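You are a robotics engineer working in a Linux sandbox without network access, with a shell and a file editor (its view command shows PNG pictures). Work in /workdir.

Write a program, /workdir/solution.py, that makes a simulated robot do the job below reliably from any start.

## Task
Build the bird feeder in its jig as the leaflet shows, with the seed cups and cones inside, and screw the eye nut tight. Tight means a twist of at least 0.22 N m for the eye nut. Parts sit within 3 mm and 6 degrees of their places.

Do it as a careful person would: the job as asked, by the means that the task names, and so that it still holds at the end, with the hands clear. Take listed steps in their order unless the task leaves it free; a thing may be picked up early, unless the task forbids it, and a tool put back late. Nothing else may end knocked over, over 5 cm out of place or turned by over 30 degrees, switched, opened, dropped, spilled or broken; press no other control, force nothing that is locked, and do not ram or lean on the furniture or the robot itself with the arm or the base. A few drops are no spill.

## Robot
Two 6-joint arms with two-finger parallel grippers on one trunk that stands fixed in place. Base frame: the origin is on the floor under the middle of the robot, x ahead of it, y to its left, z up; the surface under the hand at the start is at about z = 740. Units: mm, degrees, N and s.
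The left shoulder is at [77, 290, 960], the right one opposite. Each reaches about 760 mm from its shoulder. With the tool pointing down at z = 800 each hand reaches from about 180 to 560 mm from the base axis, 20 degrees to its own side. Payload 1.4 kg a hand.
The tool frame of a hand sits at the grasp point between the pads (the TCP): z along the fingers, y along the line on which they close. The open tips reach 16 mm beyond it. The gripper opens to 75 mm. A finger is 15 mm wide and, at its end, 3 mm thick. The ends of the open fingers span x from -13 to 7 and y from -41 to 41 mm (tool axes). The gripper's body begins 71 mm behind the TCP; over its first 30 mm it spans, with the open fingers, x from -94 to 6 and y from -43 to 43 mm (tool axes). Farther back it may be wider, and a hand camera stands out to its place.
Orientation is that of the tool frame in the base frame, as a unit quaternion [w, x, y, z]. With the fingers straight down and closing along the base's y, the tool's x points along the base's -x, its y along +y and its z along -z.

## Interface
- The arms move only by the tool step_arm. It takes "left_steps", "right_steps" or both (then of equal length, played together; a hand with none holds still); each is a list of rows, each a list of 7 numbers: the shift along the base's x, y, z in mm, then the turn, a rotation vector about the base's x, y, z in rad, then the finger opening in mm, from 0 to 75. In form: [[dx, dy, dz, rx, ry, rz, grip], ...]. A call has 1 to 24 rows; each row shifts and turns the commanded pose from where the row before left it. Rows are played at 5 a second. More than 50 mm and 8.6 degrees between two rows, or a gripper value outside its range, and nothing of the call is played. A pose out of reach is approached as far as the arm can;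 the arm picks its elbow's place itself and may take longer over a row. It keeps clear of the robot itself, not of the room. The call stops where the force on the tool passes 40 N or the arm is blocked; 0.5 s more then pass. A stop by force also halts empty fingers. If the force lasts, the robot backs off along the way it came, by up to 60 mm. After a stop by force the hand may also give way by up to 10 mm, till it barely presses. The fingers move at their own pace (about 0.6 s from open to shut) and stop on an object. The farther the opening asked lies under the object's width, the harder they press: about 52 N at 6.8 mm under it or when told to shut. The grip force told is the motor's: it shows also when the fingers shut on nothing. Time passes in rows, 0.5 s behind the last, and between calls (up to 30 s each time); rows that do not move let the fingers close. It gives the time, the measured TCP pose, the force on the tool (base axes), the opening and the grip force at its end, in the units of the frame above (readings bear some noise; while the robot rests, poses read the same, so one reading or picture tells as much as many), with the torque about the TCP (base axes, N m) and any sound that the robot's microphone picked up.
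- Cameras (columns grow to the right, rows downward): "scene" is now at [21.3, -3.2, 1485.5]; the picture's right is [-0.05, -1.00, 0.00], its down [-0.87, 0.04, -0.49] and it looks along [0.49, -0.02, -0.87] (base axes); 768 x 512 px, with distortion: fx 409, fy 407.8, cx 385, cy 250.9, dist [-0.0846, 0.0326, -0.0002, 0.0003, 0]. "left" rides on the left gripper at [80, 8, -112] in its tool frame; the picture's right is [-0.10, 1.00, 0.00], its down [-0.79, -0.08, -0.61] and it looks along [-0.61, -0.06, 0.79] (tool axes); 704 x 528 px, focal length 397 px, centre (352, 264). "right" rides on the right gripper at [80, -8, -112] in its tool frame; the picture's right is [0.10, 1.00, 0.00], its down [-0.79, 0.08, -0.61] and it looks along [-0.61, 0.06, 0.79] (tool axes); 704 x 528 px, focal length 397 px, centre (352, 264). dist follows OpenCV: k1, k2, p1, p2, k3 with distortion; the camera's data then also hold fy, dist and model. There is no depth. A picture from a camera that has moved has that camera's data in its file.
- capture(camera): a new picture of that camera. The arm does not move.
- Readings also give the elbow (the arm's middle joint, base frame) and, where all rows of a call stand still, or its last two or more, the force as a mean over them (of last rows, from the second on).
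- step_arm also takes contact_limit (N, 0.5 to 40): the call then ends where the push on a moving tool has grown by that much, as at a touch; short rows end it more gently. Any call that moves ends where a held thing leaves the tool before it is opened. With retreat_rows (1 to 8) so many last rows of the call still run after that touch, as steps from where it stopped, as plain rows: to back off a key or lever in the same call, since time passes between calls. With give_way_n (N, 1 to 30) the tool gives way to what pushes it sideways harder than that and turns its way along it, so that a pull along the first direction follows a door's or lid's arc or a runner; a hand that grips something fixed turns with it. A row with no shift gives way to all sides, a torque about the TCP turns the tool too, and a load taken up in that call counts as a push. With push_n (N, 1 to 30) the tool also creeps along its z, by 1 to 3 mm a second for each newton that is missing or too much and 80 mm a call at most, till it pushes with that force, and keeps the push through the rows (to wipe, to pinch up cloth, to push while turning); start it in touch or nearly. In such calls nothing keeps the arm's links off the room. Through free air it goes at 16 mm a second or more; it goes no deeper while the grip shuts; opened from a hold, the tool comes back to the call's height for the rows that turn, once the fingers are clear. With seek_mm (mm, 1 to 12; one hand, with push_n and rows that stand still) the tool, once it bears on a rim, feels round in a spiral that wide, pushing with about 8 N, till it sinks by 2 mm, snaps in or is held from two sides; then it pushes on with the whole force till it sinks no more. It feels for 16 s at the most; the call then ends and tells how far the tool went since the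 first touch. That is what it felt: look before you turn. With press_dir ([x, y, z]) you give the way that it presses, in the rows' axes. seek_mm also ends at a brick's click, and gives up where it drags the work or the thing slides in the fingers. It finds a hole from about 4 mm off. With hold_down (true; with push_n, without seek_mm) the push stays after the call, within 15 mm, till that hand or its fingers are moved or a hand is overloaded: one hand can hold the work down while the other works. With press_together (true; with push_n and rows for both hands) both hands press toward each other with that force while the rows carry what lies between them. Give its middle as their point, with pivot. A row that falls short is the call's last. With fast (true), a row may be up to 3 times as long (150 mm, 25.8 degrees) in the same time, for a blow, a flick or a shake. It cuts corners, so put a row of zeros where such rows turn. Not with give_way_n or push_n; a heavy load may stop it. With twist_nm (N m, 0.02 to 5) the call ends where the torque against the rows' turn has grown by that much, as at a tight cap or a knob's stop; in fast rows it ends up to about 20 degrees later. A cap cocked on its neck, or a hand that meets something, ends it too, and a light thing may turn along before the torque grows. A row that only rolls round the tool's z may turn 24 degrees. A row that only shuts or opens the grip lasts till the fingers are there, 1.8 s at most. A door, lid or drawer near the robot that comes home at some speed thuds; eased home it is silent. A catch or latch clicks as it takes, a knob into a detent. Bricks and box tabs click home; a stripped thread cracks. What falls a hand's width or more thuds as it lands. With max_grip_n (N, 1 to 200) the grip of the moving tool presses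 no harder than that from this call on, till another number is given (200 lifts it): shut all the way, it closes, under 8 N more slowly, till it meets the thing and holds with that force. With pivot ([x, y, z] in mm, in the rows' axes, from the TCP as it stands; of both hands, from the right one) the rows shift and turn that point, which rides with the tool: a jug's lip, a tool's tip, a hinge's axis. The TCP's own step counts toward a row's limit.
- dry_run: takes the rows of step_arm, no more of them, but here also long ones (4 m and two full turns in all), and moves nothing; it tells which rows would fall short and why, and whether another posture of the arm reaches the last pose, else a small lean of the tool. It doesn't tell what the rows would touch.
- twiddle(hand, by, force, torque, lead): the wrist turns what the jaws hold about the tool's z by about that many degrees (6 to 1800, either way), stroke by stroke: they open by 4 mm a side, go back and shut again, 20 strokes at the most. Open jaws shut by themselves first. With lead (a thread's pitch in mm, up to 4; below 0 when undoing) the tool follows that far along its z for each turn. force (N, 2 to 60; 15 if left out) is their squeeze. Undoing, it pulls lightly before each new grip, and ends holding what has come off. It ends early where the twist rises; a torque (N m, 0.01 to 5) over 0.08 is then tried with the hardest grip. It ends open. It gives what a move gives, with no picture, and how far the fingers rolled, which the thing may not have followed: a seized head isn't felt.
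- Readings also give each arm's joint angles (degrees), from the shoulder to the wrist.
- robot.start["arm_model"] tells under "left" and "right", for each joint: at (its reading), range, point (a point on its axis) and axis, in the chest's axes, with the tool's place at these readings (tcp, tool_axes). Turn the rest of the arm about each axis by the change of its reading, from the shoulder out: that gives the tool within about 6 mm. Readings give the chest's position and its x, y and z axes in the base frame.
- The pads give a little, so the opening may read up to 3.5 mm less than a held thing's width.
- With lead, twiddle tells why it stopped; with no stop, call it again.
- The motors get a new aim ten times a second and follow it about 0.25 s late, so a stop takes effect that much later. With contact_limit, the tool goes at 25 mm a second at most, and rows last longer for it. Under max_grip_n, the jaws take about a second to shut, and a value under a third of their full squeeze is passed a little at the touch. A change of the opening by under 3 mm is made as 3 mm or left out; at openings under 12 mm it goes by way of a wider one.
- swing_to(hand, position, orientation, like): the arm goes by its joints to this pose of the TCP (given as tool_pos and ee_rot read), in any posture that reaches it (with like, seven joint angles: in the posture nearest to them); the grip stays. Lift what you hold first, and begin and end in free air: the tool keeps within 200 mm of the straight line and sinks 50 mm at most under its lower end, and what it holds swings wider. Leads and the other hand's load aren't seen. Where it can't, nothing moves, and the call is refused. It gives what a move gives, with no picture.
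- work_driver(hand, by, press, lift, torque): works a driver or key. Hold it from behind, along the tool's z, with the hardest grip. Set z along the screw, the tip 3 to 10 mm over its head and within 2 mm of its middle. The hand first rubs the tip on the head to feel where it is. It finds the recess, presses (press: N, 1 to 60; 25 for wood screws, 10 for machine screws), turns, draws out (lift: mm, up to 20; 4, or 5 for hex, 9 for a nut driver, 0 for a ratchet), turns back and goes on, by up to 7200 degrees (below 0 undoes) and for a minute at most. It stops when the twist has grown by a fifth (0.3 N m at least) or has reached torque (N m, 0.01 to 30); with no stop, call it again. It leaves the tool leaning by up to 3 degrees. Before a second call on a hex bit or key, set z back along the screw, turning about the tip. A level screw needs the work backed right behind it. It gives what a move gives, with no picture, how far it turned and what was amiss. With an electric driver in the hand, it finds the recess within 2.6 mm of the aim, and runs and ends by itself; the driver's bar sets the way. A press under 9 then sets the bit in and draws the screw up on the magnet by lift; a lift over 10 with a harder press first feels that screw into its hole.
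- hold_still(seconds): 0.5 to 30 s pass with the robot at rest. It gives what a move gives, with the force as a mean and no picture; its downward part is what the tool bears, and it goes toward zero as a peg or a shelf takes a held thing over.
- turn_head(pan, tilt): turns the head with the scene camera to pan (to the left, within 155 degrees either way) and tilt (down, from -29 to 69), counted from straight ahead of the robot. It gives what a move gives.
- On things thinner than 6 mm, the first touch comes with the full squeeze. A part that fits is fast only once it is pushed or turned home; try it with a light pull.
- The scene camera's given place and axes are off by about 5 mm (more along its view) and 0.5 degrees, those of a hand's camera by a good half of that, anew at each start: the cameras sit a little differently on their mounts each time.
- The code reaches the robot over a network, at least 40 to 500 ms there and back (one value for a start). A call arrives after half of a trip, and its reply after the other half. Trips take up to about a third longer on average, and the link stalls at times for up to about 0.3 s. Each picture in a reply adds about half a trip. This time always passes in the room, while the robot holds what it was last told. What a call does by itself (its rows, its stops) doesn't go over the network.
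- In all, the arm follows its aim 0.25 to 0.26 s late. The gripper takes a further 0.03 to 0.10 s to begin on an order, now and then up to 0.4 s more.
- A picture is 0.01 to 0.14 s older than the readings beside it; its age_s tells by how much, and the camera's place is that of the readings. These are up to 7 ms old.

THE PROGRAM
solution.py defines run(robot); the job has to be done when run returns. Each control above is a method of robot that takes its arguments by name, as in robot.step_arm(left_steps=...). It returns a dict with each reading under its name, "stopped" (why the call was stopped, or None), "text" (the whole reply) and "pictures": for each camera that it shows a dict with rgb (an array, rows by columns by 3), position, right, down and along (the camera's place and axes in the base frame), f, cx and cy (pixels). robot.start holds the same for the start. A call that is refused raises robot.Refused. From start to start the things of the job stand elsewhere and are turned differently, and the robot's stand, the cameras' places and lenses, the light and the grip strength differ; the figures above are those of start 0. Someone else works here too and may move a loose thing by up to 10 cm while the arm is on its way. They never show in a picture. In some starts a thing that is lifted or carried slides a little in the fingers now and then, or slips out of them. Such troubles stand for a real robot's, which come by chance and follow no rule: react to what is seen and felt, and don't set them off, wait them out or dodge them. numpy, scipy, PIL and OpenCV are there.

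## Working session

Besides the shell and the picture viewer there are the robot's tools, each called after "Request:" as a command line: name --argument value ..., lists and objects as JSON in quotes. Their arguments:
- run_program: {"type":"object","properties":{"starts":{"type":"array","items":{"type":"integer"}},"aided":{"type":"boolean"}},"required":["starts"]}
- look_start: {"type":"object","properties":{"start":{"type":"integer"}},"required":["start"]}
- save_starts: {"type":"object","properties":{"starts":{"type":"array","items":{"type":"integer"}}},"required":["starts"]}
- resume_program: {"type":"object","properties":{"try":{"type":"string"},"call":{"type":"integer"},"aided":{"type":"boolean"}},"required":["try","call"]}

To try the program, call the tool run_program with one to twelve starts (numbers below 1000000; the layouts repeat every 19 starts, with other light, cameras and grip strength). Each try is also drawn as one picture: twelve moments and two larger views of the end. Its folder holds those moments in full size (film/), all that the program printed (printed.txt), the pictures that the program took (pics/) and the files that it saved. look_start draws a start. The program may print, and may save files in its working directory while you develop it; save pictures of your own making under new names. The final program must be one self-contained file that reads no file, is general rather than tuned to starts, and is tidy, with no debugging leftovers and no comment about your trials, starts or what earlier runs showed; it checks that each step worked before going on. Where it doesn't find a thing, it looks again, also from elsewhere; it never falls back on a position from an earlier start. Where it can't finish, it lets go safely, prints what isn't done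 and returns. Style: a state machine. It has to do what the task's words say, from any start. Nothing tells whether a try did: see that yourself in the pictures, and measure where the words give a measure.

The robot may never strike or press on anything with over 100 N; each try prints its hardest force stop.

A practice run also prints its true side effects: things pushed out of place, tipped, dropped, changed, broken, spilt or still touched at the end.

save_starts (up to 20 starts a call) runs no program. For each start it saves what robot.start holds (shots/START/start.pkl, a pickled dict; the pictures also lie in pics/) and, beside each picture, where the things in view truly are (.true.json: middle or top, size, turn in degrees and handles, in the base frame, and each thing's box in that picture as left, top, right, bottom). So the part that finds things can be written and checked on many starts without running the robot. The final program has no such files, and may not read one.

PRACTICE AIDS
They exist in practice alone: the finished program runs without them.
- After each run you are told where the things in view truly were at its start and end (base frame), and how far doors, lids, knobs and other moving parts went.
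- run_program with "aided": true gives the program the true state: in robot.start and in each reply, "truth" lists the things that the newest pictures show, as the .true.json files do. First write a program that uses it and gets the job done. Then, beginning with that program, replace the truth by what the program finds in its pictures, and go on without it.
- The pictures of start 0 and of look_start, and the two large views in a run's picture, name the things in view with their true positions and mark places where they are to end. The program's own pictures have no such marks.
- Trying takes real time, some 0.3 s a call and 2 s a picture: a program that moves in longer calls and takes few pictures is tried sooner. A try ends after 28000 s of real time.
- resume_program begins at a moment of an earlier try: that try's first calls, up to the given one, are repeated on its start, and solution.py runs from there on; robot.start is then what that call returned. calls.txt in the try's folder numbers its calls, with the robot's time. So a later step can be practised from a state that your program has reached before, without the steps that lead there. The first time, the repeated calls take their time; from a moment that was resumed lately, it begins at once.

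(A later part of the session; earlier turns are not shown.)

```bash
cd /workdir; cat src/g_world.py src/f_vision.py
```

```text
# ---------------------------------------------------------------- what is known of the table

SEEN = 0.4


def turned_cov(pose, cov):
    axes = np.kron(np.eye(2), pose[:3, :3])
    return axes @ cov @ axes.T


class World:
    """The jig, the parts and the robot's surroundings, kept up to date by looking."""

    def __init__(self, robot, drive):
        self.robot, self.drive = robot, drive
        self.stand = Body(ROBOT_STAND, np.eye(4), traced=False)
        self.kit, self.fixtures, self.solids, self.parts, self.margin = None, [], [self.stand], [], 3.0
        self.missing, self.lost, self.tints, self.views = list(LOOSE), [], {}, {}

    def set_kit(self, kit):
        self.kit = kit
        self.fixtures = [Body(BASE, kit), Body(JIG_AND_RACKS, kit)]
        self.solids = [Body(MAT, kit), self.stand, Body(TABLE, kit, traced=False), Body(LEAFLET, kit, traced=False)]
        self.parts = [Part(kind.shape, kit @ pose, spread(0.5, 0.3), kind=kind, travel=travel) for kind, pose, travel in RACKED]

    def capture(self, camera):
        return View(self.robot.capture(camera=camera)["pictures"][camera])

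    def refresh(self):
        """Brings up to date what goes with the arms."""
        self.stand.pose = shift(*np.mean([arm.state[12:15] for arm in self.drive.arms], axis=0))
        for part in self.parts:
            if part.holder:
                part.pose = part.holder.pose @ part.in_hand

    def bodies(self):
        """All that shows in a picture or hides something in it."""
        self.refresh()
        grippers = [Body(gripper(round(arm.width), False), arm.pose, traced=False) for arm in self.drive.arms]
        return self.fixtures + self.solids[:2] + self.parts + grippers

    def room(self, arm=None, without=(), coming=()):
        """What the arm must keep clear of; with no arm named, all but the arms. Parts that lie about get a margin."""
        self.refresh()
        other = arm and self.drive.other(arm)
        parts = [part for part in self.parts if part not in without and part.holder in (None, other)]
        solids = [Body(ROUND_STAND, solid.pose) if solid is self.stand else solid for solid in self.solids]
        extra = [apply(part.pose, part.shape.skin + self.margin * RNG.permutation(np.resize(SPHERE, part.shape.skin.shape)))
                 for part in parts if part in self.strays()]
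        if other:
            extra += [points for pose in (other.pose, *coming) for points in arm_skin(other, pose, other.width)]
        return Room(self.fixtures + parts, solids, extra)

    def floor(self, without=(), besides=()):
        return Floor(self.kit, self.fixtures + [part for part in self.parts if not part.holder and part not in without] + list(besides))

    def find_kit(self, view):
        """Finds the jig and its racks in the scene camera's picture; returns whether it did."""
        height = TABLE_HEIGHT - TABLE_TOP
        self.set_kit(shift(450, 0, height))
        trace = Trace(view, self.fixtures + self.solids[:1] + self.parts, pitch=8)
        points = apply(inverse(self.kit), trace.points[::len(trace.points) // 300 + 1])
        bins = trace.bins()[::len(trace.points) // 300 + 1]
        places = np.array(list(itertools.product(range(280, 640, 7), range(-260, 260, 7), [height])), np.float32)
        guesses = []
        for yaw in range(-15, 16, 3):
            scores = view.edge_scores(places[:, None] + apply(turn(Z, yaw), points).astype(np.float32), bins, 2)
            guesses.append((scores.max(), shift(*places[scores.argmax()]) @ turn(Z, yaw)))
        self.set_kit(max(guesses, key=lambda guess: guess[0])[1])
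        view.cov = spread(8, 1.5)
        bodies = self.fixtures + self.solids[:1] + self.parts
        support, _ = self.locate(view, bodies).support()
        kit = view.told @ inverse(view.pose) @ self.kit
        sight = kit[:3, 3] - view.told[:3, 3]
        kit = shift(*view.told[:3, 3] + sight * (height - view.told[2, 3]) / sight[2]) @ turn(Z, np.degrees(np.arctan2(kit[1, 0], kit[0, 0])))
        view.pose = kit @ inverse(self.kit) @ view.pose
        self.set_kit(kit)
        return support > 0.2

    @staticmethod
    def locate(view, bodies, traced=None):
        """Moves the view till the picture fits the bodies."""
        priors, trace = {view: view.pose}, Trace(view, bodies, traced)
        view.pose = nudged(view.pose, -search([trace], bodies, view.pose[:3, 3], view.cov))
        adjust([Trace(view, bodies, traced)], [view], priors=priors)
        trace = Trace(view, bodies, traced)
        adjust([trace], [view], (1.4, 1, 0.8), priors=priors)
        return trace

    def scan(self, view, camera):
        """Makes a located picture ready to be searched; the mat tells the camera's colour cast."""
        bodies = self.bodies()
        points = apply(self.kit, np.array(list(itertools.product(range(-180, 140, 20), range(-400, 400, 20), [MAT_TOP + 0.5]))))
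        points = points[in_sight(view.pose[:3, 3], points, bodies) & view.inside(view.project(points))]
        if len(points) > 40 or camera not in self.tints:
            self.tints[camera] = np.median(view.sample(tone_features(view), view.project(points)), 0) * np.float32((1, 1, 0))
        scan = Scan(view, self.tints[camera])
        scan.explain([Body(body.shape, body.pose, traced=body.traced) for body in bodies + self.solids[3:] if body not in self.loose()])
        return scan

    def loose(self):
        return [part for part in self.parts if not part.seat and not part.holder]

    def strays(self):
        """The loose parts that are not in their racks."""
        return [part for part in self.loose() if not part.traced]

    def lose(self, part):
        part.holder = None
        self.parts.remove(part)
        self.missing.append(part.kind)
        self.lost.append(part)

    def confirm(self, scans):
        """Drops the loose parts that the scans don't show where they were."""
        for part in self.loose():
            views = [Trace(scan.view, scan.bodies + self.loose(), [part], 2).measure(3).support() for scan in scans]
            if max([share for share, count in views if count > 25], default=1) < 0.45:
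                self.lose(part)

    def take_stock(self, scans, places, enough=1.5):
        """Looks for the missing parts near the places; returns the best guess that was too weak, if any."""
        scans, found = [scan.copy(self.loose()) for scan in scans], {}
        while self.missing:
            floor = self.floor()
            found = {kind: found.get(kind) or best_guess(scans, floor, kind, places, self.lost) for kind in self.missing}
            score, part = found.pop(max(found, key=lambda kind: found[kind][0]))
            if score < enough:
                return part if score > 0.4 * enough else None
            self.missing.remove(part.kind)
            self.parts.append(part)
            for scan in scans:
                scan.explain([Body(part.shape, part.pose)])
            found = {kind: (score, other) for kind, (score, other) in found.items()
                     if part.shape.distance(apply(inverse(part.pose) @ other.pose, other.shape.skin)).min() > 5}
        self.lost = []
        return None

    def calibrate_mount(self, arm):
        """Finds how the hand's camera sits, from its view of the fingers at several openings."""
        views = []
        for opening in (75, 40, AJAR):
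            self.drive.set_grip(arm, opening)
            views.append((self.capture(arm.hand), arm.width))
        arm.mount = fit_mount(views, nominal_mount(arm.hand))

    def look(self, arms, part=None):
        """Takes a picture with each of these hands' cameras, and corrects from them the arms and the part.

        Returns whether the pictures bear the part out.
        """
        views = {arm: self.capture(arm.hand) for arm in arms}
        for arm, view in views.items():
            arm.stands_at(view.told @ inverse(arm.told_mount))
        bodies, priors, ties, adrift = self.bodies(), {}, [], []
        landmarks = [body for body in bodies if body.traced and body is not part]
        for arm, view in views.items():
            view.pose, view.cov, _ = arm.camera()
            priors[view] = view.pose
            trace = Trace(view, bodies, landmarks)
            if len(trace.owner) > 60:
                view.pose = nudged(view.pose, -search([trace], landmarks, view.pose[:3, 3], 1.5 * view.cov, 600))
                adjust([Trace(view, bodies, landmarks)], [view], (2, 1.4, 1), priors=priors)
            else:
                adrift.append(view)
        focus = [part] if part else []
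        if part:
            expected = part.pose
            main = views[part.holder or arms[0]]
            if part.holder:
                part.pose = main.pose @ inverse(part.holder.mount) @ part.in_hand
                part.cov = turned_cov(part.holder.pose, part.play)
            elif main in adrift:
                carry = lever(part.pose[:3, 3] - main.pose[:3, 3])
                part.cov = part.cov + carry @ main.cov @ carry.T
            priors[part] = self.match(part, [view for view in views.values() if view is main or view not in adrift], bodies)
            if part.holder:
                ties.append((main, part, inverse(main.pose) @ priors[part], part.cov))
                part.cov = None
            for view in set(adrift) - {main}:
                view.pose = nudged(view.pose, -search([Trace(view, bodies, focus, 2)], focus, view.pose[:3, 3], 3 * view.cov))
        for widths in ((2, 1.4, 1), (1.2, 1, 0.8, 0.8)):
            traces = [Trace(view, bodies, traced, pitch) for view in views.values() for traced, pitch in ((landmarks, 4), (focus, 2))]
            covs = adjust(traces, [*views.values(), *focus], widths, ties, priors)
        for arm, view in views.items():
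            arm.learn(view.pose, covs[view])
        self.views = views
        if part:
            part.cov = covs[part] + spread(0.5, 0.5)
            self.support = borne_out(traces, part)
            if self.support < SEEN:
                part.pose = expected
                return False
            if part.kind.round:
                part.pose = unspun(part.pose, expected)
            if part.holder:
                part.in_hand = part.holder.mount @ inverse(main.pose) @ part.pose
        return True

    @staticmethod
    def match(part, views, bodies):
        """Brings the part onto its edges, searching more widely if they are not where it should be.

        Returns the pose from which it is then expected not to stray.
        """
        expected, doubt, fits = part.pose, part.cov, []
        for widening in (1, 3, 6):
            part.pose, part.cov = expected, doubt * widening ** 2
            part.pose = nudged(expected, search([Trace(view, bodies, [part], 2) for view in views], [part], expected[:3, 3], part.cov))
            traces = [Trace(view, bodies, [part], 2) for view in views]
            adjust(traces, [part], (2, 1.4, 1, 1), priors={part: expected})
            fits.append((borne_out(traces, part) - 0.02 * widening, part.pose, expected if widening == 1 else part.pose))
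            if fits[-1][0] > 0.62:
                break
        _, part.pose, expected = max(fits, key=lambda fit: fit[0])
        part.cov = doubt
        return expected


def borne_out(traces, part):
    shares, counts = np.array([trace.support([part]) for trace in traces]).T
    return shares @ counts / max(counts.sum(), 20)


def finger_edges(opening):
    """Points on those edges of the fingers that the hand's own camera sees."""
    z, back, front, inner, outer = np.array(FINGER).T
    lines = [(a, b, int(1.2 * (a[2] - b[2])) + 1) for x, y in ((front, outer), (back, inner))
             for a, b in itertools.pairwise(np.c_[x, y + opening / 2, z])]
    lines.append((*[np.array([front[0], opening / 2 + y, z[0]]) for y in (0.7, 2.0)], 9))
    place = np.vstack([np.linspace(a, b, count, endpoint=False) for a, b, count in lines])
    tangent = np.vstack([np.tile(unit(b - a), (count, 1)) for a, b, count in lines])
    return *[np.vstack([points, points * (1, -1, 1)]) for points in (place, tangent)], np.zeros(2 * len(place), int)


def fit_mount(views, mount):
    """The camera's pose in the tool frame that fits these pairs of view and opening."""
    tool, traces, fits = Body(None, np.eye(4), spread(2.8, 0.07)), [], []
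    for view, opening in views:
        view.pose = mount
        traces.append(Trace(view, [tool], edges=finger_edges(opening)))
    for start in [search(traces, [tool], np.zeros(3), 1.5 * tool.cov) for _ in range(4)]:
        tool.pose = nudged(np.eye(4), start)
        for widths in ((3, 2, 1.4, 1), (1.4, 1, 1, 0.8, 0.8)):
            adjust(traces, [tool], widths, priors={tool: np.eye(4)})
        fits.append((sum(trace.support()[0] for trace in traces), tool.pose))
    return inverse(max(fits, key=lambda fit: fit[0])[1]) @ mount

# ---------------------------------------------------------------- seeing

@dataclass(eq=False)
class Body:
    """A rigid thing: its shape, its pose, the covariance of that pose, and whether its edges are looked for."""
    shape: Shape
    pose: np.ndarray
    cov: np.ndarray = None
    traced: bool = True


class View:
    """One picture, as from a pinhole camera whose pose is x right, y down, z along."""

    BINS = 8

    def __init__(self, picture):
        self.focal = np.array([picture["f"], picture.get("fy", picture["f"])], float)
        self.middle = np.array([picture["cx"], picture["cy"]], float)
        image = np.ascontiguousarray(picture["rgb"]).astype(np.float32)
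        if "dist" in picture:
            matrix = np.array([[self.focal[0], 0, self.middle[0]], [0, self.focal[1], self.middle[1]], [0, 0, 1]])
            image = cv2.undistort(image, matrix, np.array(picture["dist"], float))
        self.rgb = image
        self.size = np.array(image.shape[1::-1])
        self.pose = self.told = picture_pose(picture)
        self.cov = None
        self.channels = cv2.GaussianBlur(image @ np.float32([[0.33, 0.9, -0.45], [0.34, -0.9, -0.45], [0.33, 0, 0.9]]),
                                         (0, 0), 0.7)
        self._maps = {}

    def project(self, points):
        local = (points - self.pose[:3, 3]) @ self.pose[:3, :3]
        return local[..., :2] / np.maximum(local[..., 2:], 1e-3) * self.focal + self.middle

    def rays(self, pixels):
        flat = (np.atleast_2d(pixels) - self.middle) / self.focal
        return unit(np.c_[flat, np.ones(len(flat))] @ self.pose[:3, :3].T)

    def on_plane(self, pixels, height):
        rays = self.rays(pixels)
        return self.pose[:3, 3] + rays * ((height - self.pose[2, 3]) / rays[:, 2:])

    def inside(self, pixels, margin=4):
        return ((pixels > margin) & (pixels < self.size - margin)).all(-1)

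    def pixel_motion(self, points):
        """How the points' pixels move as the points move: n x 2 x 3."""
        local = (points - self.pose[:3, 3]) @ self.pose[:3, :3]
        axes = self.pose[:3, :3].T
        return (axes[None, :2] - (local[:, :2] / local[:, 2:])[:, :, None] * axes[2]) \
            * (self.focal[None, :, None] / local[:, 2, None, None])

    def sample(self, image, pixels):
        if not pixels.size:
            return np.zeros((*pixels.shape[:-1], image.shape[2]), np.float32)
        flat = pixels.reshape(-1, pixels.shape[-2], 2).astype(np.float32) if pixels.ndim > 2 \
            else pixels[:, None].astype(np.float32)
        return cv2.remap(image, flat, None, cv2.INTER_LINEAR, borderMode=cv2.BORDER_REPLICATE) \
            .reshape(*pixels.shape[:-1], -1)

    def edge_map(self, blur):
        """For each edge direction, how much edge lies near each pixel (0 to 255), less what is common there."""
        if not self._maps:
            smooth = cv2.GaussianBlur(self.channels, (0, 0), 0.7)
            gx, gy = cv2.Sobel(smooth, cv2.CV_32F, 1, 0, scale=0.125), cv2.Sobel(smooth, cv2.CV_32F, 0, 1, scale=0.125)
            ones = np.ones(3, np.float32)
            xx, yy, xy = (gx * gx) @ ones, (gy * gy) @ ones, (gx * gy) @ ones
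            contrast = np.sqrt(xx + yy) / (smooth[..., 0] + 25)
            contrast = np.maximum(contrast - 0.8 * cv2.GaussianBlur(np.minimum(contrast, 0.04), (0, 0), 3), 0)
            strength = contrast / (contrast + 0.02)
            angle = np.arctan2(2 * xy, xx - yy)
            self._maps[0] = [np.uint8(255 * strength * np.maximum(np.cos(angle - 2 * np.pi * k / self.BINS), 0) ** 3)
                             for k in range(self.BINS)]
        if blur not in self._maps:
            self._maps[blur] = np.array([cv2.GaussianBlur(layer, (0, 0), blur) for layer in self._maps[0]])
        return self._maps[blur]

    def edge_scores(self, points, bins, blur):
        """For each set of edge points, how much edge of their directions lies there."""
        return self.edge_at(self.project(points), bins, blur).mean(-1)

    def edge_at(self, pixels, bins, blur):
        column, row = ((pixels[..., k] + 0.5).astype(int).clip(0, self.size[k] - 1) for k in (0, 1))
        return self.edge_map(blur)[bins, row, column] * np.float32(blur ** 0.5 / 255)


def in_sight(eye, points, bodies):
    """Which of the points none of the bodies hides from the eye."""
    depth = np.linalg.norm(points - eye, axis=1)
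    rays, seen = (points - eye) / depth[:, None], np.ones(len(points), bool)
    for body in bodies:
        near = rays_near(eye, rays, apply(body.pose, body.shape.centre), body.shape.radius)
        near = near[seen[near]]
        if len(near):
            axes = body.pose[:3, :3]
            seen[near] = body.shape.cast((eye - body.pose[:3, 3]) @ axes, rays[near] @ axes) > depth[near] - 0.2
    return seen


def shown_edges(view, bodies, traced, pitch):
    """The edge points of the traced bodies that the view should show, some pitch pixels apart: place, tangent, owner."""
    eye, columns = view.pose[:3, 3], [np.zeros((0, 10))]
    for index, body in enumerate(bodies):
        if body.traced if traced is None else body in traced:
            place, tangent, out, first, second, smooth, length, rank = body.shape.outline
            sight = place - (eye - body.pose[:3, 3]) @ body.pose[:3, :3]
            seen = length * np.linalg.norm(np.cross(tangent, sight), axis=1) * view.focal[0] / (sight ** 2).sum(1)
            keep = (rank * pitch < seen) & (~smooth | ((first * sight).sum(1) * (second * sight).sum(1) < 0))
            keep &= view.inside(view.project(apply(body.pose, place)))
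            columns.append(np.c_[place[keep], tangent[keep], np.full(keep.sum(), index),
                                 apply(body.pose, place[keep] + 0.3 * out[keep])])
    table = np.vstack(columns)
    table = table[in_sight(eye, table[:, 7:], bodies)]
    return table[:, :3], table[:, 3:6], table[:, 6].astype(int)


class Trace:
    """The model edges that a view should show, as points in their bodies' frames."""

    def __init__(self, view, bodies, traced=None, pitch=4.0, edges=None):
        self.view, self.bodies = view, bodies
        self.place, self.tangent, self.owner = edges or shown_edges(view, bodies, traced, pitch)
        self.update()

    def update(self):
        poses = np.array([body.pose for body in self.bodies])[self.owner]
        self.points = np.einsum("nij,nj->ni", poses[:, :3, :3], self.place) + poses[:, :3, 3]
        self.pixels = self.view.project(self.points)
        self.motion = self.view.pixel_motion(self.points)
        self.along = unit(np.einsum("nij,njk,nk->ni", self.motion, poses[:, :3, :3], self.tangent))
        self.across = self.along[:, ::-1] * (-1, 1)

    def of(self, bodies):
        return np.isin(self.owner, [i for i, body in enumerate(self.bodies) if body in bodies])

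    def bins(self):
        return (np.arctan2(self.across[:, 1], self.across[:, 0]) / np.pi * View.BINS).round().astype(int) % View.BINS

    def jacobian(self, origin):
        """Pixel motion for a twist of the points about the origin: n x 2 x 6."""
        return np.concatenate([self.motion, np.cross((self.points - origin)[:, None], self.motion)], axis=2)

    def measure(self, reach):
        """Finds the picture's edges across each model edge: their offsets and how clear they are."""
        steps = np.arange(-reach - 2, reach + 3)
        grid = self.pixels[:, None] + steps[:, None] * self.across[:, None]
        profile = sum(self.view.sample(self.view.channels, grid + k * self.along[:, None]) for k in (-1.5, 0, 1.5)) / 3
        slope = np.linalg.norm(profile[:, 2:] - profile[:, :-2], axis=2) / 2
        before, here, after = slope[:, :-2], slope[:, 1:-1], slope[:, 2:]
        contrast = np.maximum(here - 0.6, 0) / (profile[:, 2:-2, 0] + 25)
        self.clarity = np.where((here >= before) & (here > after), contrast ** 2 / (contrast ** 2 + 0.018 ** 2), 0)
        self.offsets = steps[2:-2] + 0.5 * (after - before) / np.maximum(2 * here - before - after, 1e-6)
        self.anchor, self.normal = self.pixels.copy(), self.across.copy()
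        return self

    def match(self, width):
        """For each point, the offset to the likeliest edge and the weight that it deserves."""
        offsets = self.offsets - ((self.pixels - self.anchor) * self.normal).sum(1)[:, None]
        likely = self.clarity * np.exp(-0.5 * (offsets / width) ** 2)
        rows, best = np.arange(len(offsets)), likely.argmax(1)
        return offsets[rows, best], likely[rows, best] ** 2 / (likely.sum(1) + 0.05)

    def support(self, bodies=None):
        """How well the picture's edges bear the model out (0 to 1), and over how many points."""
        chosen = np.ones(len(self.owner), bool) if bodies is None else self.of(bodies)
        if not chosen.any():
            return 0.0, 0
        return self.match(1.0)[1][chosen].mean(), int(chosen.sum())


def search(traces, movers, origin, cov, count=1500):
    """The twist about the origin, drawn from cov, that lays the movers' edges best on those of the pictures."""
    root = np.linalg.cholesky(cov + 1e-12 * np.eye(6))
    sets = []
    for trace in traces:
        chosen = np.flatnonzero(trace.of(movers))
        if len(chosen) > 5:
            chosen = chosen[np.linspace(0, len(chosen) - 1, min(len(chosen), 260)).astype(int)]
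            sets.append((trace.view, trace.pixels[chosen].astype(np.float32),
                         (trace.jacobian(origin)[chosen] @ root).reshape(-1, 6).astype(np.float32), trace.bins()[chosen]))
    if not sets:
        return np.zeros(6)
    stacked = np.vstack([motion for _, _, motion, _ in sets])
    values, vectors = np.linalg.eigh(2 * stacked.T @ stacked / len(stacked))
    draws = np.vstack([np.zeros(6), 1.2 * RNG.standard_normal((count, 6))])
    widest = np.sqrt(values[-1])
    for blur in [b for b in (8, 4) if widest > 1.5 * b] + [2, 2, 1, 1]:
        score = -0.002 * (draws ** 2).sum(1)
        for view, pixels, motion, bins in sets:
            tried = pixels + (draws.astype(np.float32) @ motion.T).reshape(len(draws), -1, 2)
            score += view.edge_at(tried, bins, blur).sum(1) * 2 / len(stacked)
        best = draws[np.argsort(-score)[:count // 40]]
        step = 1 / np.sqrt(values / (0.5 * blur) ** 2 + 4)
        draws = np.vstack([best, np.repeat(best, 20, 0) + (RNG.standard_normal((20 * len(best), 6)) * step) @ vectors.T])
    return root @ best[0]


def adjust(traces, free, widths=(3, 2, 1.4, 1, 0.8, 0.8), ties=(), priors=None):
    """Moves the free views and bodies till the edges agree; returns the covariance of each.

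    A tie (a, b, pose of b in a, covariance) holds two of them together.
    """
    slots = {item: slice(6 * k, 6 * k + 6) for k, item in enumerate(free)}
    priors = priors or {item: item.pose for item in free}
    for trace in traces:
        trace.update()
    traces = [trace for trace in traces if len(trace.owner)]
    for trace in traces:
        trace.measure(int(2.5 * widths[0]) + 1)
    for width in widths:
        information, pull = 1e-9 * np.eye(6 * len(free)), np.zeros(6 * len(free))
        for item, slot in slots.items():
            if item.cov is not None:
                weight = np.linalg.inv(item.cov)
                information[slot, slot] += weight
                pull[slot] += weight @ twist_between(item.pose, priors[item])
        for a, b, relative, cov in ties:
            rows = np.zeros((6, len(pull)))
            rows[:, slots[b]] = np.eye(6)
            if a in slots:
                rows[:, slots[a]] = -lever(b.pose[:3, 3] - a.pose[:3, 3])
            weighted = rows.T @ np.linalg.inv(cov)
            information += weighted @ rows
            pull += weighted @ twist_between(b.pose, a.pose @ relative)
        for trace in traces:
            offset, weight = trace.match(width)
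            rows, across = np.zeros((len(offset), len(pull))), np.einsum("ni,nij->nj", trace.normal, trace.motion)
            for item, slot in slots.items():
                chosen, sign = (slice(None), -1) if item is trace.view else (trace.of([item]), 1)
                rows[chosen, slot] = sign * np.c_[across[chosen], np.cross(trace.points[chosen] - item.pose[:3, 3], across[chosen])]
            weighted = rows.T * (weight / width ** 2)
            information += weighted @ rows
            pull += weighted @ offset
        cov = np.linalg.inv(information)
        step = cov @ pull
        for item, slot in slots.items():
            item.pose = nudged(item.pose, step[slot])
        for trace in traces:
            trace.update()
    return {item: cov[slot, slot] for item, slot in slots.items()}
```

```bash
cd /workdir; cat dev/hook.py dev/x11.py dev/mk.sh dev/all.py dev/ed.py; ls dev runs | head -150
```

```text
# ---- development only
import pickle, time, traceback, resource
np.set_printoptions(precision=2, suppress=True, linewidth=220)
LOG = {'calls': [], 'looks': [], 'snaps': {}}
WALL = {}
class Rec:
    def __init__(s, robot): s._r = robot; s.start = robot.start; s.Refused = robot.Refused; s.n = 0; s.last = robot.start
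    def __getattr__(s, name):
        def f(**k):
            t = time.time(); r = getattr(s._r, name)(**k); s.n += 1; WALL[name] = WALL.get(name, 0) + time.time() - t
            if 'left_tool_pos' in r: s.last = r
            LOG['calls'].append((s.n, name, k, {a: b for a, b in r.items() if a != 'pictures'}))
            if r.get('stopped'): print('   [%d] stopped:' % s.n, r['stopped'])
            elif 'out of reach' in r.get('text', ''): print('   [%d] OUT OF REACH' % s.n)
            if 'heard:' in r.get('text', ''): print('   [%d] heard:' % s.n, r['text'].split('heard:')[1][:60].strip())
            return r
        return f
def note(*a): print('   ' + ' '.join(str(np.round(x, 1)) if isinstance(x, (np.ndarray, float)) else str(x) for x in a))
def tell(self, tag):
    e = self.errors()
    note(tag, (e[0] if not self.seat.reach else e.ravel()), 'tilt', axes_along(self.way).T @ twist_between(self.home, self.part.pose)[3:] * 57.3, 'F', self.arm.force)
Fitting.tell = tell
_capture = World.capture
def capture(self, camera):
    v = _capture(self, camera); v.n = self.robot.n; v.camera = camera; return v
World.capture = capture
_look = World.look
VERBOSE = True
def look(self, arms, part=None):
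    before = {a: a.camera() for a in arms}; pre = part and (part.holder.pose @ part.in_hand if part.holder else part.pose)
    out = _look(self, arms, part); views = self.views
    txt = ''
    for k, (a, v) in enumerate(views.items()):
        e = twist_between(before[a][0], v.pose)
        txt += ' %s#%d d%.1f/%.1f' % (a.hand[0], v.n, np.linalg.norm(e[:3]), np.degrees(np.linalg.norm(e[3:])))
    if part: txt += ' | %s s%.2f' % (np.round(twist_between(pre, part.pose) * [1, 1, 1, 57.3, 57.3, 57.3], 1), self.support)
    if VERBOSE: print('      look' + txt)
    LOG['looks'].append(dict(views=[(v.n, v.camera, v.pose) for v in views.values()], kit=self.kit,
        parts=[(p.kind.name, p.pose, p is part) for p in self.parts], arms={a.hand: (a.q, a.pose, a.width, a.mount, a.state.copy()) for a in self.drive.arms},
        before={a.hand: before[a][:2] for a in arms}))
    return out
World.look = look
_best_guess = best_guess
def best_guess(*a):
    s, p = _best_guess(*a); p.score = s; return s, p
def dump(): pickle.dump(LOG, open('log.pkl', 'wb'))
def run(robot):
    t = time.time()
    try: main(Rec(robot))
    except Exception: print(traceback.format_exc())
    print('wall %.0f' % (time.time() - t), {k: round(v) for k, v in WALL.items()}, 'cpu %.0f' % time.process_time(), 'MB', resource.getrusage(0).ru_maxrss // 1024)
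    dump()
KINDS = {k.name: k for k in (PERCH, CUP, CONE, GABLE, RAIL, BEAM, SLAT, BOARD, BEAD, NUT)}
SEATS = [s for step in LEAFLET_STEPS for s in step]
def snapshot(w):
    return pickle.dumps(dict(n=w.robot.n, kit=w.kit, arms=[dict(a.__dict__) for a in w.drive.arms], extra=w.tints, missing=[k.name for k in w.missing],
        parts=[dict(p.__dict__, shape=None, kind=p.kind.name, seat=p.seat and SEATS.index(p.seat) + 1, holder=p.holder and p.holder.hand) for p in w.parts]))
def restore(w, blob):
    S = pickle.loads(blob); w.set_kit(S['kit']); w.robot.n = S['n']; w.tints = S['extra']; w.missing = [KINDS[k] for k in S['missing']]
    for a, d in zip(w.drive.arms, S['arms']): a.__dict__.update(d)
    w.parts = []
    for d in S['parts']:
        k = KINDS[d['kind']]; p = Part(k.shape, d['pose']); p.__dict__.update(d, shape=k.shape, kind=k, seat=d['seat'] and SEATS[d['seat'] - 1], holder=d['holder'] and w.drive.arms[HANDS.index(d['holder'])]); w.parts.append(p)
def where(w, p): return (inverse(w.kit) @ p.pose)[:3, 3].round().astype(int)
def wrap(name, before=None, after=None):
    old = getattr(Builder, name)
    def new(self, *a):
        t = time.process_time()
        if before: before(self)
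        out = old(self, *a)
        if after: after(self, out, time.process_time() - t)
        return out
    new.__name__ = name; setattr(Builder, name, new)
def snap(b): LOG['snaps'][b.robot.n] = snapshot(b.world)
def planned(b, out, t):
    if out is None or out.__name__ in ('make_way', 'choose', 'reach_nut'): return
    leg = b.leg; h = leg.first if out.__name__ == 'take' else leg.second
    note('==' if out.__name__ == 'take' else '--', out.__name__, b.part.kind.name, where(b.world, b.part), 'for', SEATS.index(b.seat), 'call', b.robot.n, 'cost %.1f' % leg.cost, h.arm.hand,
         'g', h.grasp[:3, 3], 'z', leg.first.pose[:3, 2], leg.second.pose[:3, 2], 'stop', leg.second.stop, 'sl %.0f' % slack(h.arm.joints(leg.second.pose)),
         'BLOCKER' if b.blocked else 'HANDOVER' if leg.taker else '' if leg.second is leg.last else 'RELAY', '%.0fs' % t)
wrap('choose', snap, planned); wrap('make_way', None, planned); wrap('carry', snap, planned)
wrap('search', None, lambda b, out, t: note('survey', [(p.kind.name[-5:], round(float(getattr(p, 'score', 0)), 1), *map(int, where(b.world, p)), round(np.degrees(np.arccos(p.pose[2, 2].clip(-1, 1))))) for p in b.world.strays()], 'missing', [k.name for k in b.world.missing], '%.0fs' % t))
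def main(robot):
    b = Builder(robot)
    wrap('reach_nut', snap); wrap('run_down', snap); wrap('tighten', snap); wrap('survey', snap)
    b.run(b.wake)
#!/bin/bash
cd /workdir; cat "$@" > solution.py; python3 -c "
import runpy; g=runpy.run_path('solution.py'); assert 'run' in g; print('ok')"; python3 -m pyflakes solution.py 2>/dev/null | grep -i undefined; true
import glob as _g
for _f in sorted(_g.glob('/workdir/src/*.py')): exec(compile(open(_f).read(),_f,'exec'))
exec(open('/workdir/dev/viz.py').read())
JS={0:(445,-75),2:(445,-75),1:(495,-25),3:(445,-25),9:(445,-25),11:(445,-25),16:(445,-25),4:(495,-125),8:(495,-125),14:(495,-125),5:(395,75),6:(445,75),18:(445,75),7:(395,-25),10:(395,25),17:(395,25),12:(445,-125),13:(495,25),15:(495,-75)}
def sub(f,a,b):
    f='/workdir/'+f; s=open(f).read(); assert s.count(a)==1,(f,a,s.count(a)); open(f,'w').write(s.replace(a,b))
def cut(f,a,b,new):
    f='/workdir/'+f; s=open(f).read(); assert s.count(a)==1,(f,a,s.count(a)); i=s.index(a); j=s.index(b,i) if b else len(s); open(f,'w').write(s[:i]+new+s[j:])
dev:
all.py
ba.py
base0.py
base1.py
cam.py
ed.py
fake.py
finger.pkl
fitpar.py
found_a.pkl
found_b.pkl
hook.py
jl.py
kin.py
ks.py
mk.sh
model.py
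mos.py
p1.py
p2.py
p3.py
p4.py
p5.py
par5.pkl
plot.py
poses5.pkl
sv.py
t1.py
t10.py
t11.py
t12.py
t13.py
t14.py
t15.py
t16.py
t17.py
t18.py
t19.py
t2.py
t20.py
t21.py
t22.py
t23.py
t24.py
t25.py
t26.py
t27.py
t28.py
t29.py
t3.py
t30.py
t31.py
t32.py
t33.py
t34.py
t35.py
t4.py
t5.py
t6.py
t7.py
t8.py
t9.py
viz.py
x1.py
x10.py
x11.py
x2.py
x3.py
x4.py
x5.py
x6.py
x7.py
x8.py
x9.py
xb.py
zoom.py

runs:
002_start1
003_start3
004_start7
005_start7
006_start3
007_start3
007_start8
008_start16
009_start16
011_start19
012_start20
012_start21
012_start22
012_start23
012_start24
012_start25
012_start26
012_start27
012_start28
013_start29
013_start30
013_start31
013_start32
013_start33
013_start34
013_start35
013_start36
013_start37
014_start41
015_start41
016_start41
017_start41
017_start45
018_start41
018_start45
019_start38
019_start50
019_start56
020_start20
021_start60
021_start61
022_start77
022_start79
022_start81
022_start86
022_start88
022_start94
```

```bash
cd /workdir; cat src/b_shapes.py; cat dev/t30.py dev/t33.py
```

```text
# ---------------------------------------------------------------- solids

class Convex:
    """The convex hull of some points, with its face planes and edges."""

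    def __init__(self, points):
        hull = ConvexHull(np.asarray(points, float))
        self.corners = hull.points[hull.vertices]
        planes = np.unique(hull.equations.round(6), axis=0)
        self.normals, self.offsets = planes[:, :3], planes[:, 3]
        self.centre = (self.corners.min(0) + self.corners.max(0)) / 2
        self.radius = np.linalg.norm(self.corners - self.centre, axis=1).max()
        self.triangles = hull.points[hull.simplices]
        self.edges = []
        for i, neighbours in enumerate(hull.neighbors):
            for k, j in enumerate(neighbours):
                first, second = hull.equations[i, :3], hull.equations[j, :3]
                if j > i and first @ second < 0.9999:
                    self.edges.append((*np.delete(self.triangles[i], k, 0), first, second))

    def planes_within(self, whole):
        """The face planes; as a cut in another solid, less those where it opens to the outside."""
        planes = np.c_[self.normals, self.offsets]
        if whole is self:
            return planes
        on_face = abs(self.normals @ self.corners.T + self.offsets[:, None]) < 0.01
        beyond = on_face @ self.corners / on_face.sum(1, keepdims=True) + 0.2 * self.normals
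        return planes[(beyond @ whole.normals.T + whole.offsets).max(1) < 0]

    def span(self, origin, rays):
        """Where the rays enter and leave."""
        slope = rays @ self.normals.T + 1e-12
        reach = -(self.normals @ origin + self.offsets) / slope
        return np.where(slope < 0, reach, -np.inf).max(1), np.where(slope > 0, reach, np.inf).min(1)


def box(xs, ys, zs):
    return Convex(list(itertools.product(xs, ys, zs)))


def slab(outline, half):
    """An outline in x and z, with a thickness along y."""
    return Convex([(x, y, z) for x, z in outline for y in (-half, half)])


def lathe(profile, pose=np.eye(4), sides=24):
    """A solid of revolution about z, from (radius, height) pairs."""
    angles = np.arange(sides) * 2 * np.pi / sides
    return Convex(apply(pose, np.array([(r * np.cos(a), r * np.sin(a), z) for r, z in profile for a in angles])))


def rod(radius, zs, pose=np.eye(4), sides=16):
    return lathe([(radius, z) for z in zs], pose, sides)


def hoop(radius, wire, height):
    """The pieces of a ring that stands in the plane of x and z."""
    cuts = [[(np.cos(a) * (radius + wire * np.cos(b)), wire * np.sin(b), height + np.sin(a) * (radius + wire * np.cos(b)))
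             for b in np.arange(14) * np.pi / 7] for a in np.arange(19) * np.pi / 9]
    return [Convex(a + b) for a, b in zip(cuts, cuts[1:])]


def both(half):
    return -half, half


class Shape:
    """A union of convex pieces, each given as (solid, cuts taken out of it...)."""

    def __init__(self, *pieces, spacing=1.5):
        self.pieces = [piece if isinstance(piece, tuple) else (piece,) for piece in pieces]
        self.corners = np.vstack([piece[0].corners for piece in self.pieces])
        self.centre = (self.corners.min(0) + self.corners.max(0)) / 2
        self.radius = np.linalg.norm(self.corners - self.centre, axis=1).max()
        self.spacing = spacing
        self._outline = self._skin = None
        planes = [solid.planes_within(piece[0]) for piece in self.pieces for solid in piece]
        self.faces = max(map(len, planes))
        self.planes = np.float32([np.resize(each, (self.faces, 4)) for each in planes]).transpose(1, 0, 2).reshape(-1, 4)
        self.first_solids = np.cumsum([0] + [len(piece) for piece in self.pieces[:-1]])
        self.is_cut = np.array([[k > 0] for piece in self.pieces for k in range(len(piece))])

    def distance(self, points):
        """How far each point is outside the shape, at the least."""
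        if not len(points):
            return np.zeros(0)
        if len(points) > 3000:
            return np.concatenate([self.distance(some) for some in np.array_split(points, len(points) // 2000 + 1)])
        heights = self.planes[:, :3] @ points.T.astype(np.float32) + self.planes[:, 3:]
        distances = heights.reshape(self.faces, len(self.is_cut), len(points)).max(0)
        if len(self.is_cut) > len(self.pieces):
            distances = np.maximum.reduceat(np.where(self.is_cut, 1e-3 - distances, distances), self.first_solids)
        return distances.min(0)

    def cast(self, origin, rays):
        """How far each unit ray goes before it meets the shape."""
        depth = np.full(len(rays), np.inf)
        for solid, *cuts in self.pieces:
            near = rays_near(origin, rays, solid.centre, solid.radius)
            if not len(near):
                continue
            enter, leave = solid.span(origin, rays[near])
            hit = leave > np.maximum(enter, 0)
            near, enter, leave = near[hit], enter[hit], leave[hit]
            spans = [cut.span(origin, rays[near]) for cut in cuts]
            for start, end in spans * 2:
                enter = np.where((start - 0.01 < enter) & (enter < end), end, enter)
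            depth[near] = np.minimum(depth[near], np.where(enter < leave - 0.01, enter, np.inf))
        return depth

    @property
    def outline(self):
        """Points along the edges: place, tangent, way out, two face normals, whether round, length."""
        if self._outline is None:
            rows = []
            for piece in self.pieces:
                for solid in piece:
                    for a, b, first, second in solid.edges:
                        smooth = first @ second > 0.88
                        if smooth and solid is not piece[0]:
                            continue
                        length = np.linalg.norm(b - a)
                        count = int(length / self.spacing + 0.77) or 1
                        rows += [[*(a + (b - a) * (k + 0.5) / count), *((b - a) / length), *first, *second,
                                  smooth, length / count] for k in range(count)]
            rows = np.array(rows)
            place, tangent, first, second = (rows[:, k:k + 3] for k in (0, 3, 6, 9))
            smooth = rows[:, 12] > 0
            angles = (np.arange(24)[:, None, None] + 0.37) * np.pi / 12
            around = np.cos(angles) * first + np.sin(angles) * np.cross(tangent, first)
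            outside = self.distance((place + 0.2 * around).reshape(-1, 3)).reshape(24, -1) > 0
            share = outside.sum(0)
            keep = np.where(smooth, abs(share - 12) <= 3, (share % 24 > 0) & (abs(share - 12) > 1))
            out = unit((around * outside[..., None]).sum(0))
            first, second = (normal * np.sign((normal * out).sum(1, keepdims=True) + 1e-9) for normal in (first, second))
            self._outline = [column[keep] for column in (place, tangent, out, first, second, smooth, rows[:, 13],
                                                         (np.arange(len(rows)) * 0.6180339887) % 1)]
        return self._outline

    @cached_property
    def wire(self):
        """Points along the edges of the uncut pieces, some 15 mm apart."""
        points = np.vstack([np.linspace(a, b, int(np.linalg.norm(b - a) / 15) + 2)
                            for piece in self.pieces for a, b, *_ in piece[0].edges])
        return np.unique(points.round(3), axis=0)

    @property
    def skin(self):
        """Points all over the surface, a few mm apart."""
        if self._skin is None:
            points = [self.outline[0]]
            for piece in self.pieces:
                for a, b, c in piece[0].triangles:
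                    count = int(np.linalg.norm(np.cross(b - a, c - a)) / (4 * self.spacing ** 2))
                    weights = (np.arange(count)[:, None] * (0.7548776662, 0.5698402910) + 0.5) % 1
                    weights = np.where(weights.sum(1, keepdims=True) > 1, 1 - weights, weights)
                    points.append(a + weights @ np.array([b - a, c - a]))
            points = np.vstack(points)
            points = points[abs(self.distance(points)) < 0.1]
            self._skin = points[np.unique((points / (2 * self.spacing)).round(), axis=0, return_index=True)[1]]
        return self._skin


def rays_near(origin, rays, centre, radius):
    offset = centre - origin
    square = offset @ offset - radius ** 2
    return np.arange(len(rays)) if square <= 0 else np.flatnonzero(rays @ offset > np.sqrt(square))

# camera fixes from landmarks alone, with their covariance and the arm's history
exec(open('/workdir/dev/all.py').read())
KINDS = {k.name: k for k in (PERCH, CUP, CONE, GABLE, RAIL, BEAM, SLAT, BOARD, BEAD, NUT)}
for d in sys.argv[1:]:
    L=run_log(d); out=[]
    for k in L['looks']:
        kit=k['kit']; racked=[(kd.name,kit@p) for kd,p,_ in RACKED]+[(s.kind.name,kit@s.pose) for st in LEAFLET_STEPS for s in st if s.kind is not CONE]
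        parts=[Body(KINDS[name].shape,p,traced=(not f) and any(name==n and np.linalg.norm(p[:3,3]-q[:3,3])<.01 for n,q in racked)) for name,p,f in k['parts']]
        bodies=[Body(BASE,kit),Body(JIG_AND_RACKS,kit),Body(MAT,kit),Body(ROBOT_STAND,np.eye(4),traced=False)]+parts+[Body(gripper(round(x[2]),False),x[1],traced=False) for x in k['arms'].values()]
        for n,cam,pose in k['views']:
            v=View(load(L['pic'][n])); v.pose=pose; v.cov=spread(10,2)
            tr=Trace(v,bodies)
            if len(tr.owner)<60: continue
            cov=adjust([tr],[v],(1.4,1,.8,.8))[v]
            q,_,w,mount,state=k['arms'][cam]
            out.append(dict(n=n,hand=cam,q=q,cam=v.pose,cov=cov,sup=tr.support(),mount=mount,state=state,held=w,pred=k['before'][cam][0],joint=pose,kit=kit))
    calls=[(n,{h:joints_for(h,read_pose(r,h)) for h in HANDS},{h:np.r_[r[h+'_wrist_force'],r[h+'_moment']] for h in HANDS},k) for n,name,k,r in L['calls'] if 'left_tool_pos' in r]
    pickle.dump((out,calls),open(d+'/fixes.pkl','wb')); print(d,len(out))
exec(open('/workdir/dev/all.py').read()); exec(open('/workdir/dev/plot.py').read())
def torques(q):
    p2,p3,p4=np.radians([q[1],q[1]+q[2]-FOREARM_BEND,q[1]+q[2]+q[3]]); y=np.radians(q[4]-90)
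    t4=(.95+.5*np.cos(y))*np.sin(p4); t3=t4+4.3*np.sin(p3)
    return np.array([0,t3+6.5*np.sin(p2),t3,t4,-.5*np.cos(p4)*np.sin(y)*-1,0])
DATA=[]
for d in sys.argv[2:]:
  fixes,calls=pickle.load(open(d+'/fixes.pkl','rb'))
  for hand in HANDS:
    fs=[f for f in fixes if f['hand']==hand and np.sqrt(np.linalg.eigvalsh(f['cov'][:3,:3])[-1])<.7 and f['sup'][0]>.4]
    if len(fs)<25: continue
    for f in fs:
        f['st']=fs[-1]['state']; hist=[c for c in calls if c[0]<f['n']]
        f['qs']=np.array([c[1][hand] for c in hist]+[f['q']]); f['W']=hist[-1][2][hand]
        last=[c for c in hist if hand+'_steps' in c[3] and abs(np.array(c[3][hand+'_steps'])[:,:6]).max()>0][-1]; rows=np.array(last[3][hand+'_steps'])[:,:6]
        f['glide']=len(rows)>=12 and np.linalg.norm(rows[-4,3:])>0.005 and abs(rows[-1]).max()<1e-9; f['age']=f['n']-last[0]
    DATA.append((d,hand,fs))
def design(hand,f,terms,sat):
    q=f['q']+f['st'][:6]; tool=tool_pose(hand,q); cam=tool@f['mount']; L=lever(cam[:3,3]-tool[:3,3]); J0=jacobian(hand,q); J=L@J0
    T=gravity(hand,q); s=np.zeros(6)
    for dq in np.diff(f['qs'][-30:],axis=0): s=(s+dq/sat).clip(-1,1)
    cols=[J, lever(cam[:3,3]-f['kit'][:3,3])*[1,1,1,.01745,.01745,.01745], L@np.kron(np.eye(2),tool[:3,:3])*[1,1,1,.01745,.01745,.01745]]; sd=[3]*6+[15,15,5,1,1,1]+[2]*3+[1]*3
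    sh=[(J*T)[:,1:]]
    if 'd' in terms: sh.append(J*s*(not f['glide'] or 'e' not in terms))
    if 'e' in terms: sh.append(J*s*f['glide'])
    if 'k' in terms: sh.append(J*f['glide'])
    F=f['W'][:3]; tau=np.r_[F/1000,f['W'][3:]]@J0*57.3
    if 'f' in terms: sh.append(J*tau)
    if 'F' in terms: sh.append(J*(np.r_[F/1000,f['W'][3:]]@J0*57.3)*max(0,1-3/np.linalg.norm(F)))
    return np.hstack(cols),np.hstack(sh),twist_between(cam,f['cam']),np.array(sd),J
for spec in sys.argv[1].split(','):
    terms,sat=spec.split(':'); rows=[[design(hand,f,terms,float(sat)) for f in fs] for d,hand,fs in DATA]; ns=rows[0][0][1].shape[1]; N=18*len(DATA)+ns
    A=[];YY=[];W=[];TIP=[]
    for k,(rs,(d,hand,fs)) in enumerate(zip(rows,DATA)):
        for (a,s,y,sd,J),f in zip(rs,fs):
            M=np.zeros((6,N)); M[:,18*k:18*k+18]=a; M[:,-ns:]=s; A.append(M); YY.append(y); W.append(np.linalg.inv(2*f['cov']+spread(.2,.04)+.005*J@J.T)); TIP.append(lever((f['cam']@inverse(f['mount']))[:3,3]-f['cam'][:3,3]))
    A,YY,W,TIP=map(np.array,(A,YY,W,TIP)); w=np.ones(len(A)); P=np.diag(1/np.r_[np.tile(sd,len(DATA)),np.ones(ns)*2]**2)
    for it in range(6):
        WA=(W*w[:,None,None])@A; H=P+np.einsum('nij,nik->jk',A,WA); x=np.linalg.solve(H,np.einsum('nij,ni->j',WA,YY)); R=YY-A@x; chi=np.einsum('ni,nij,nj->n',R,W,R); w=1/(1+chi/20)
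    tip=np.einsum('nij,nj->ni',TIP,R)
    print('%-8s'%spec,len(A),'chi %.2f'%np.median(chi),'tip',1.48*np.median(abs(tip),0)*[1,1,1,57,57,57],'sag',x[-ns:][:5].round(2),x[-ns:][5:].reshape(-1,6).round(2).tolist())
for k,(d,hand,fs) in enumerate(DATA): print(d,hand,len(fs),(x[18*k:18*k+18]+np.r_[fs[-1]['state'][:6],np.zeros(12)]).round(1))
for f in DATA[0][2][::25]: print(gravity(DATA[0][1],f['q']),torques(f['q']))
```

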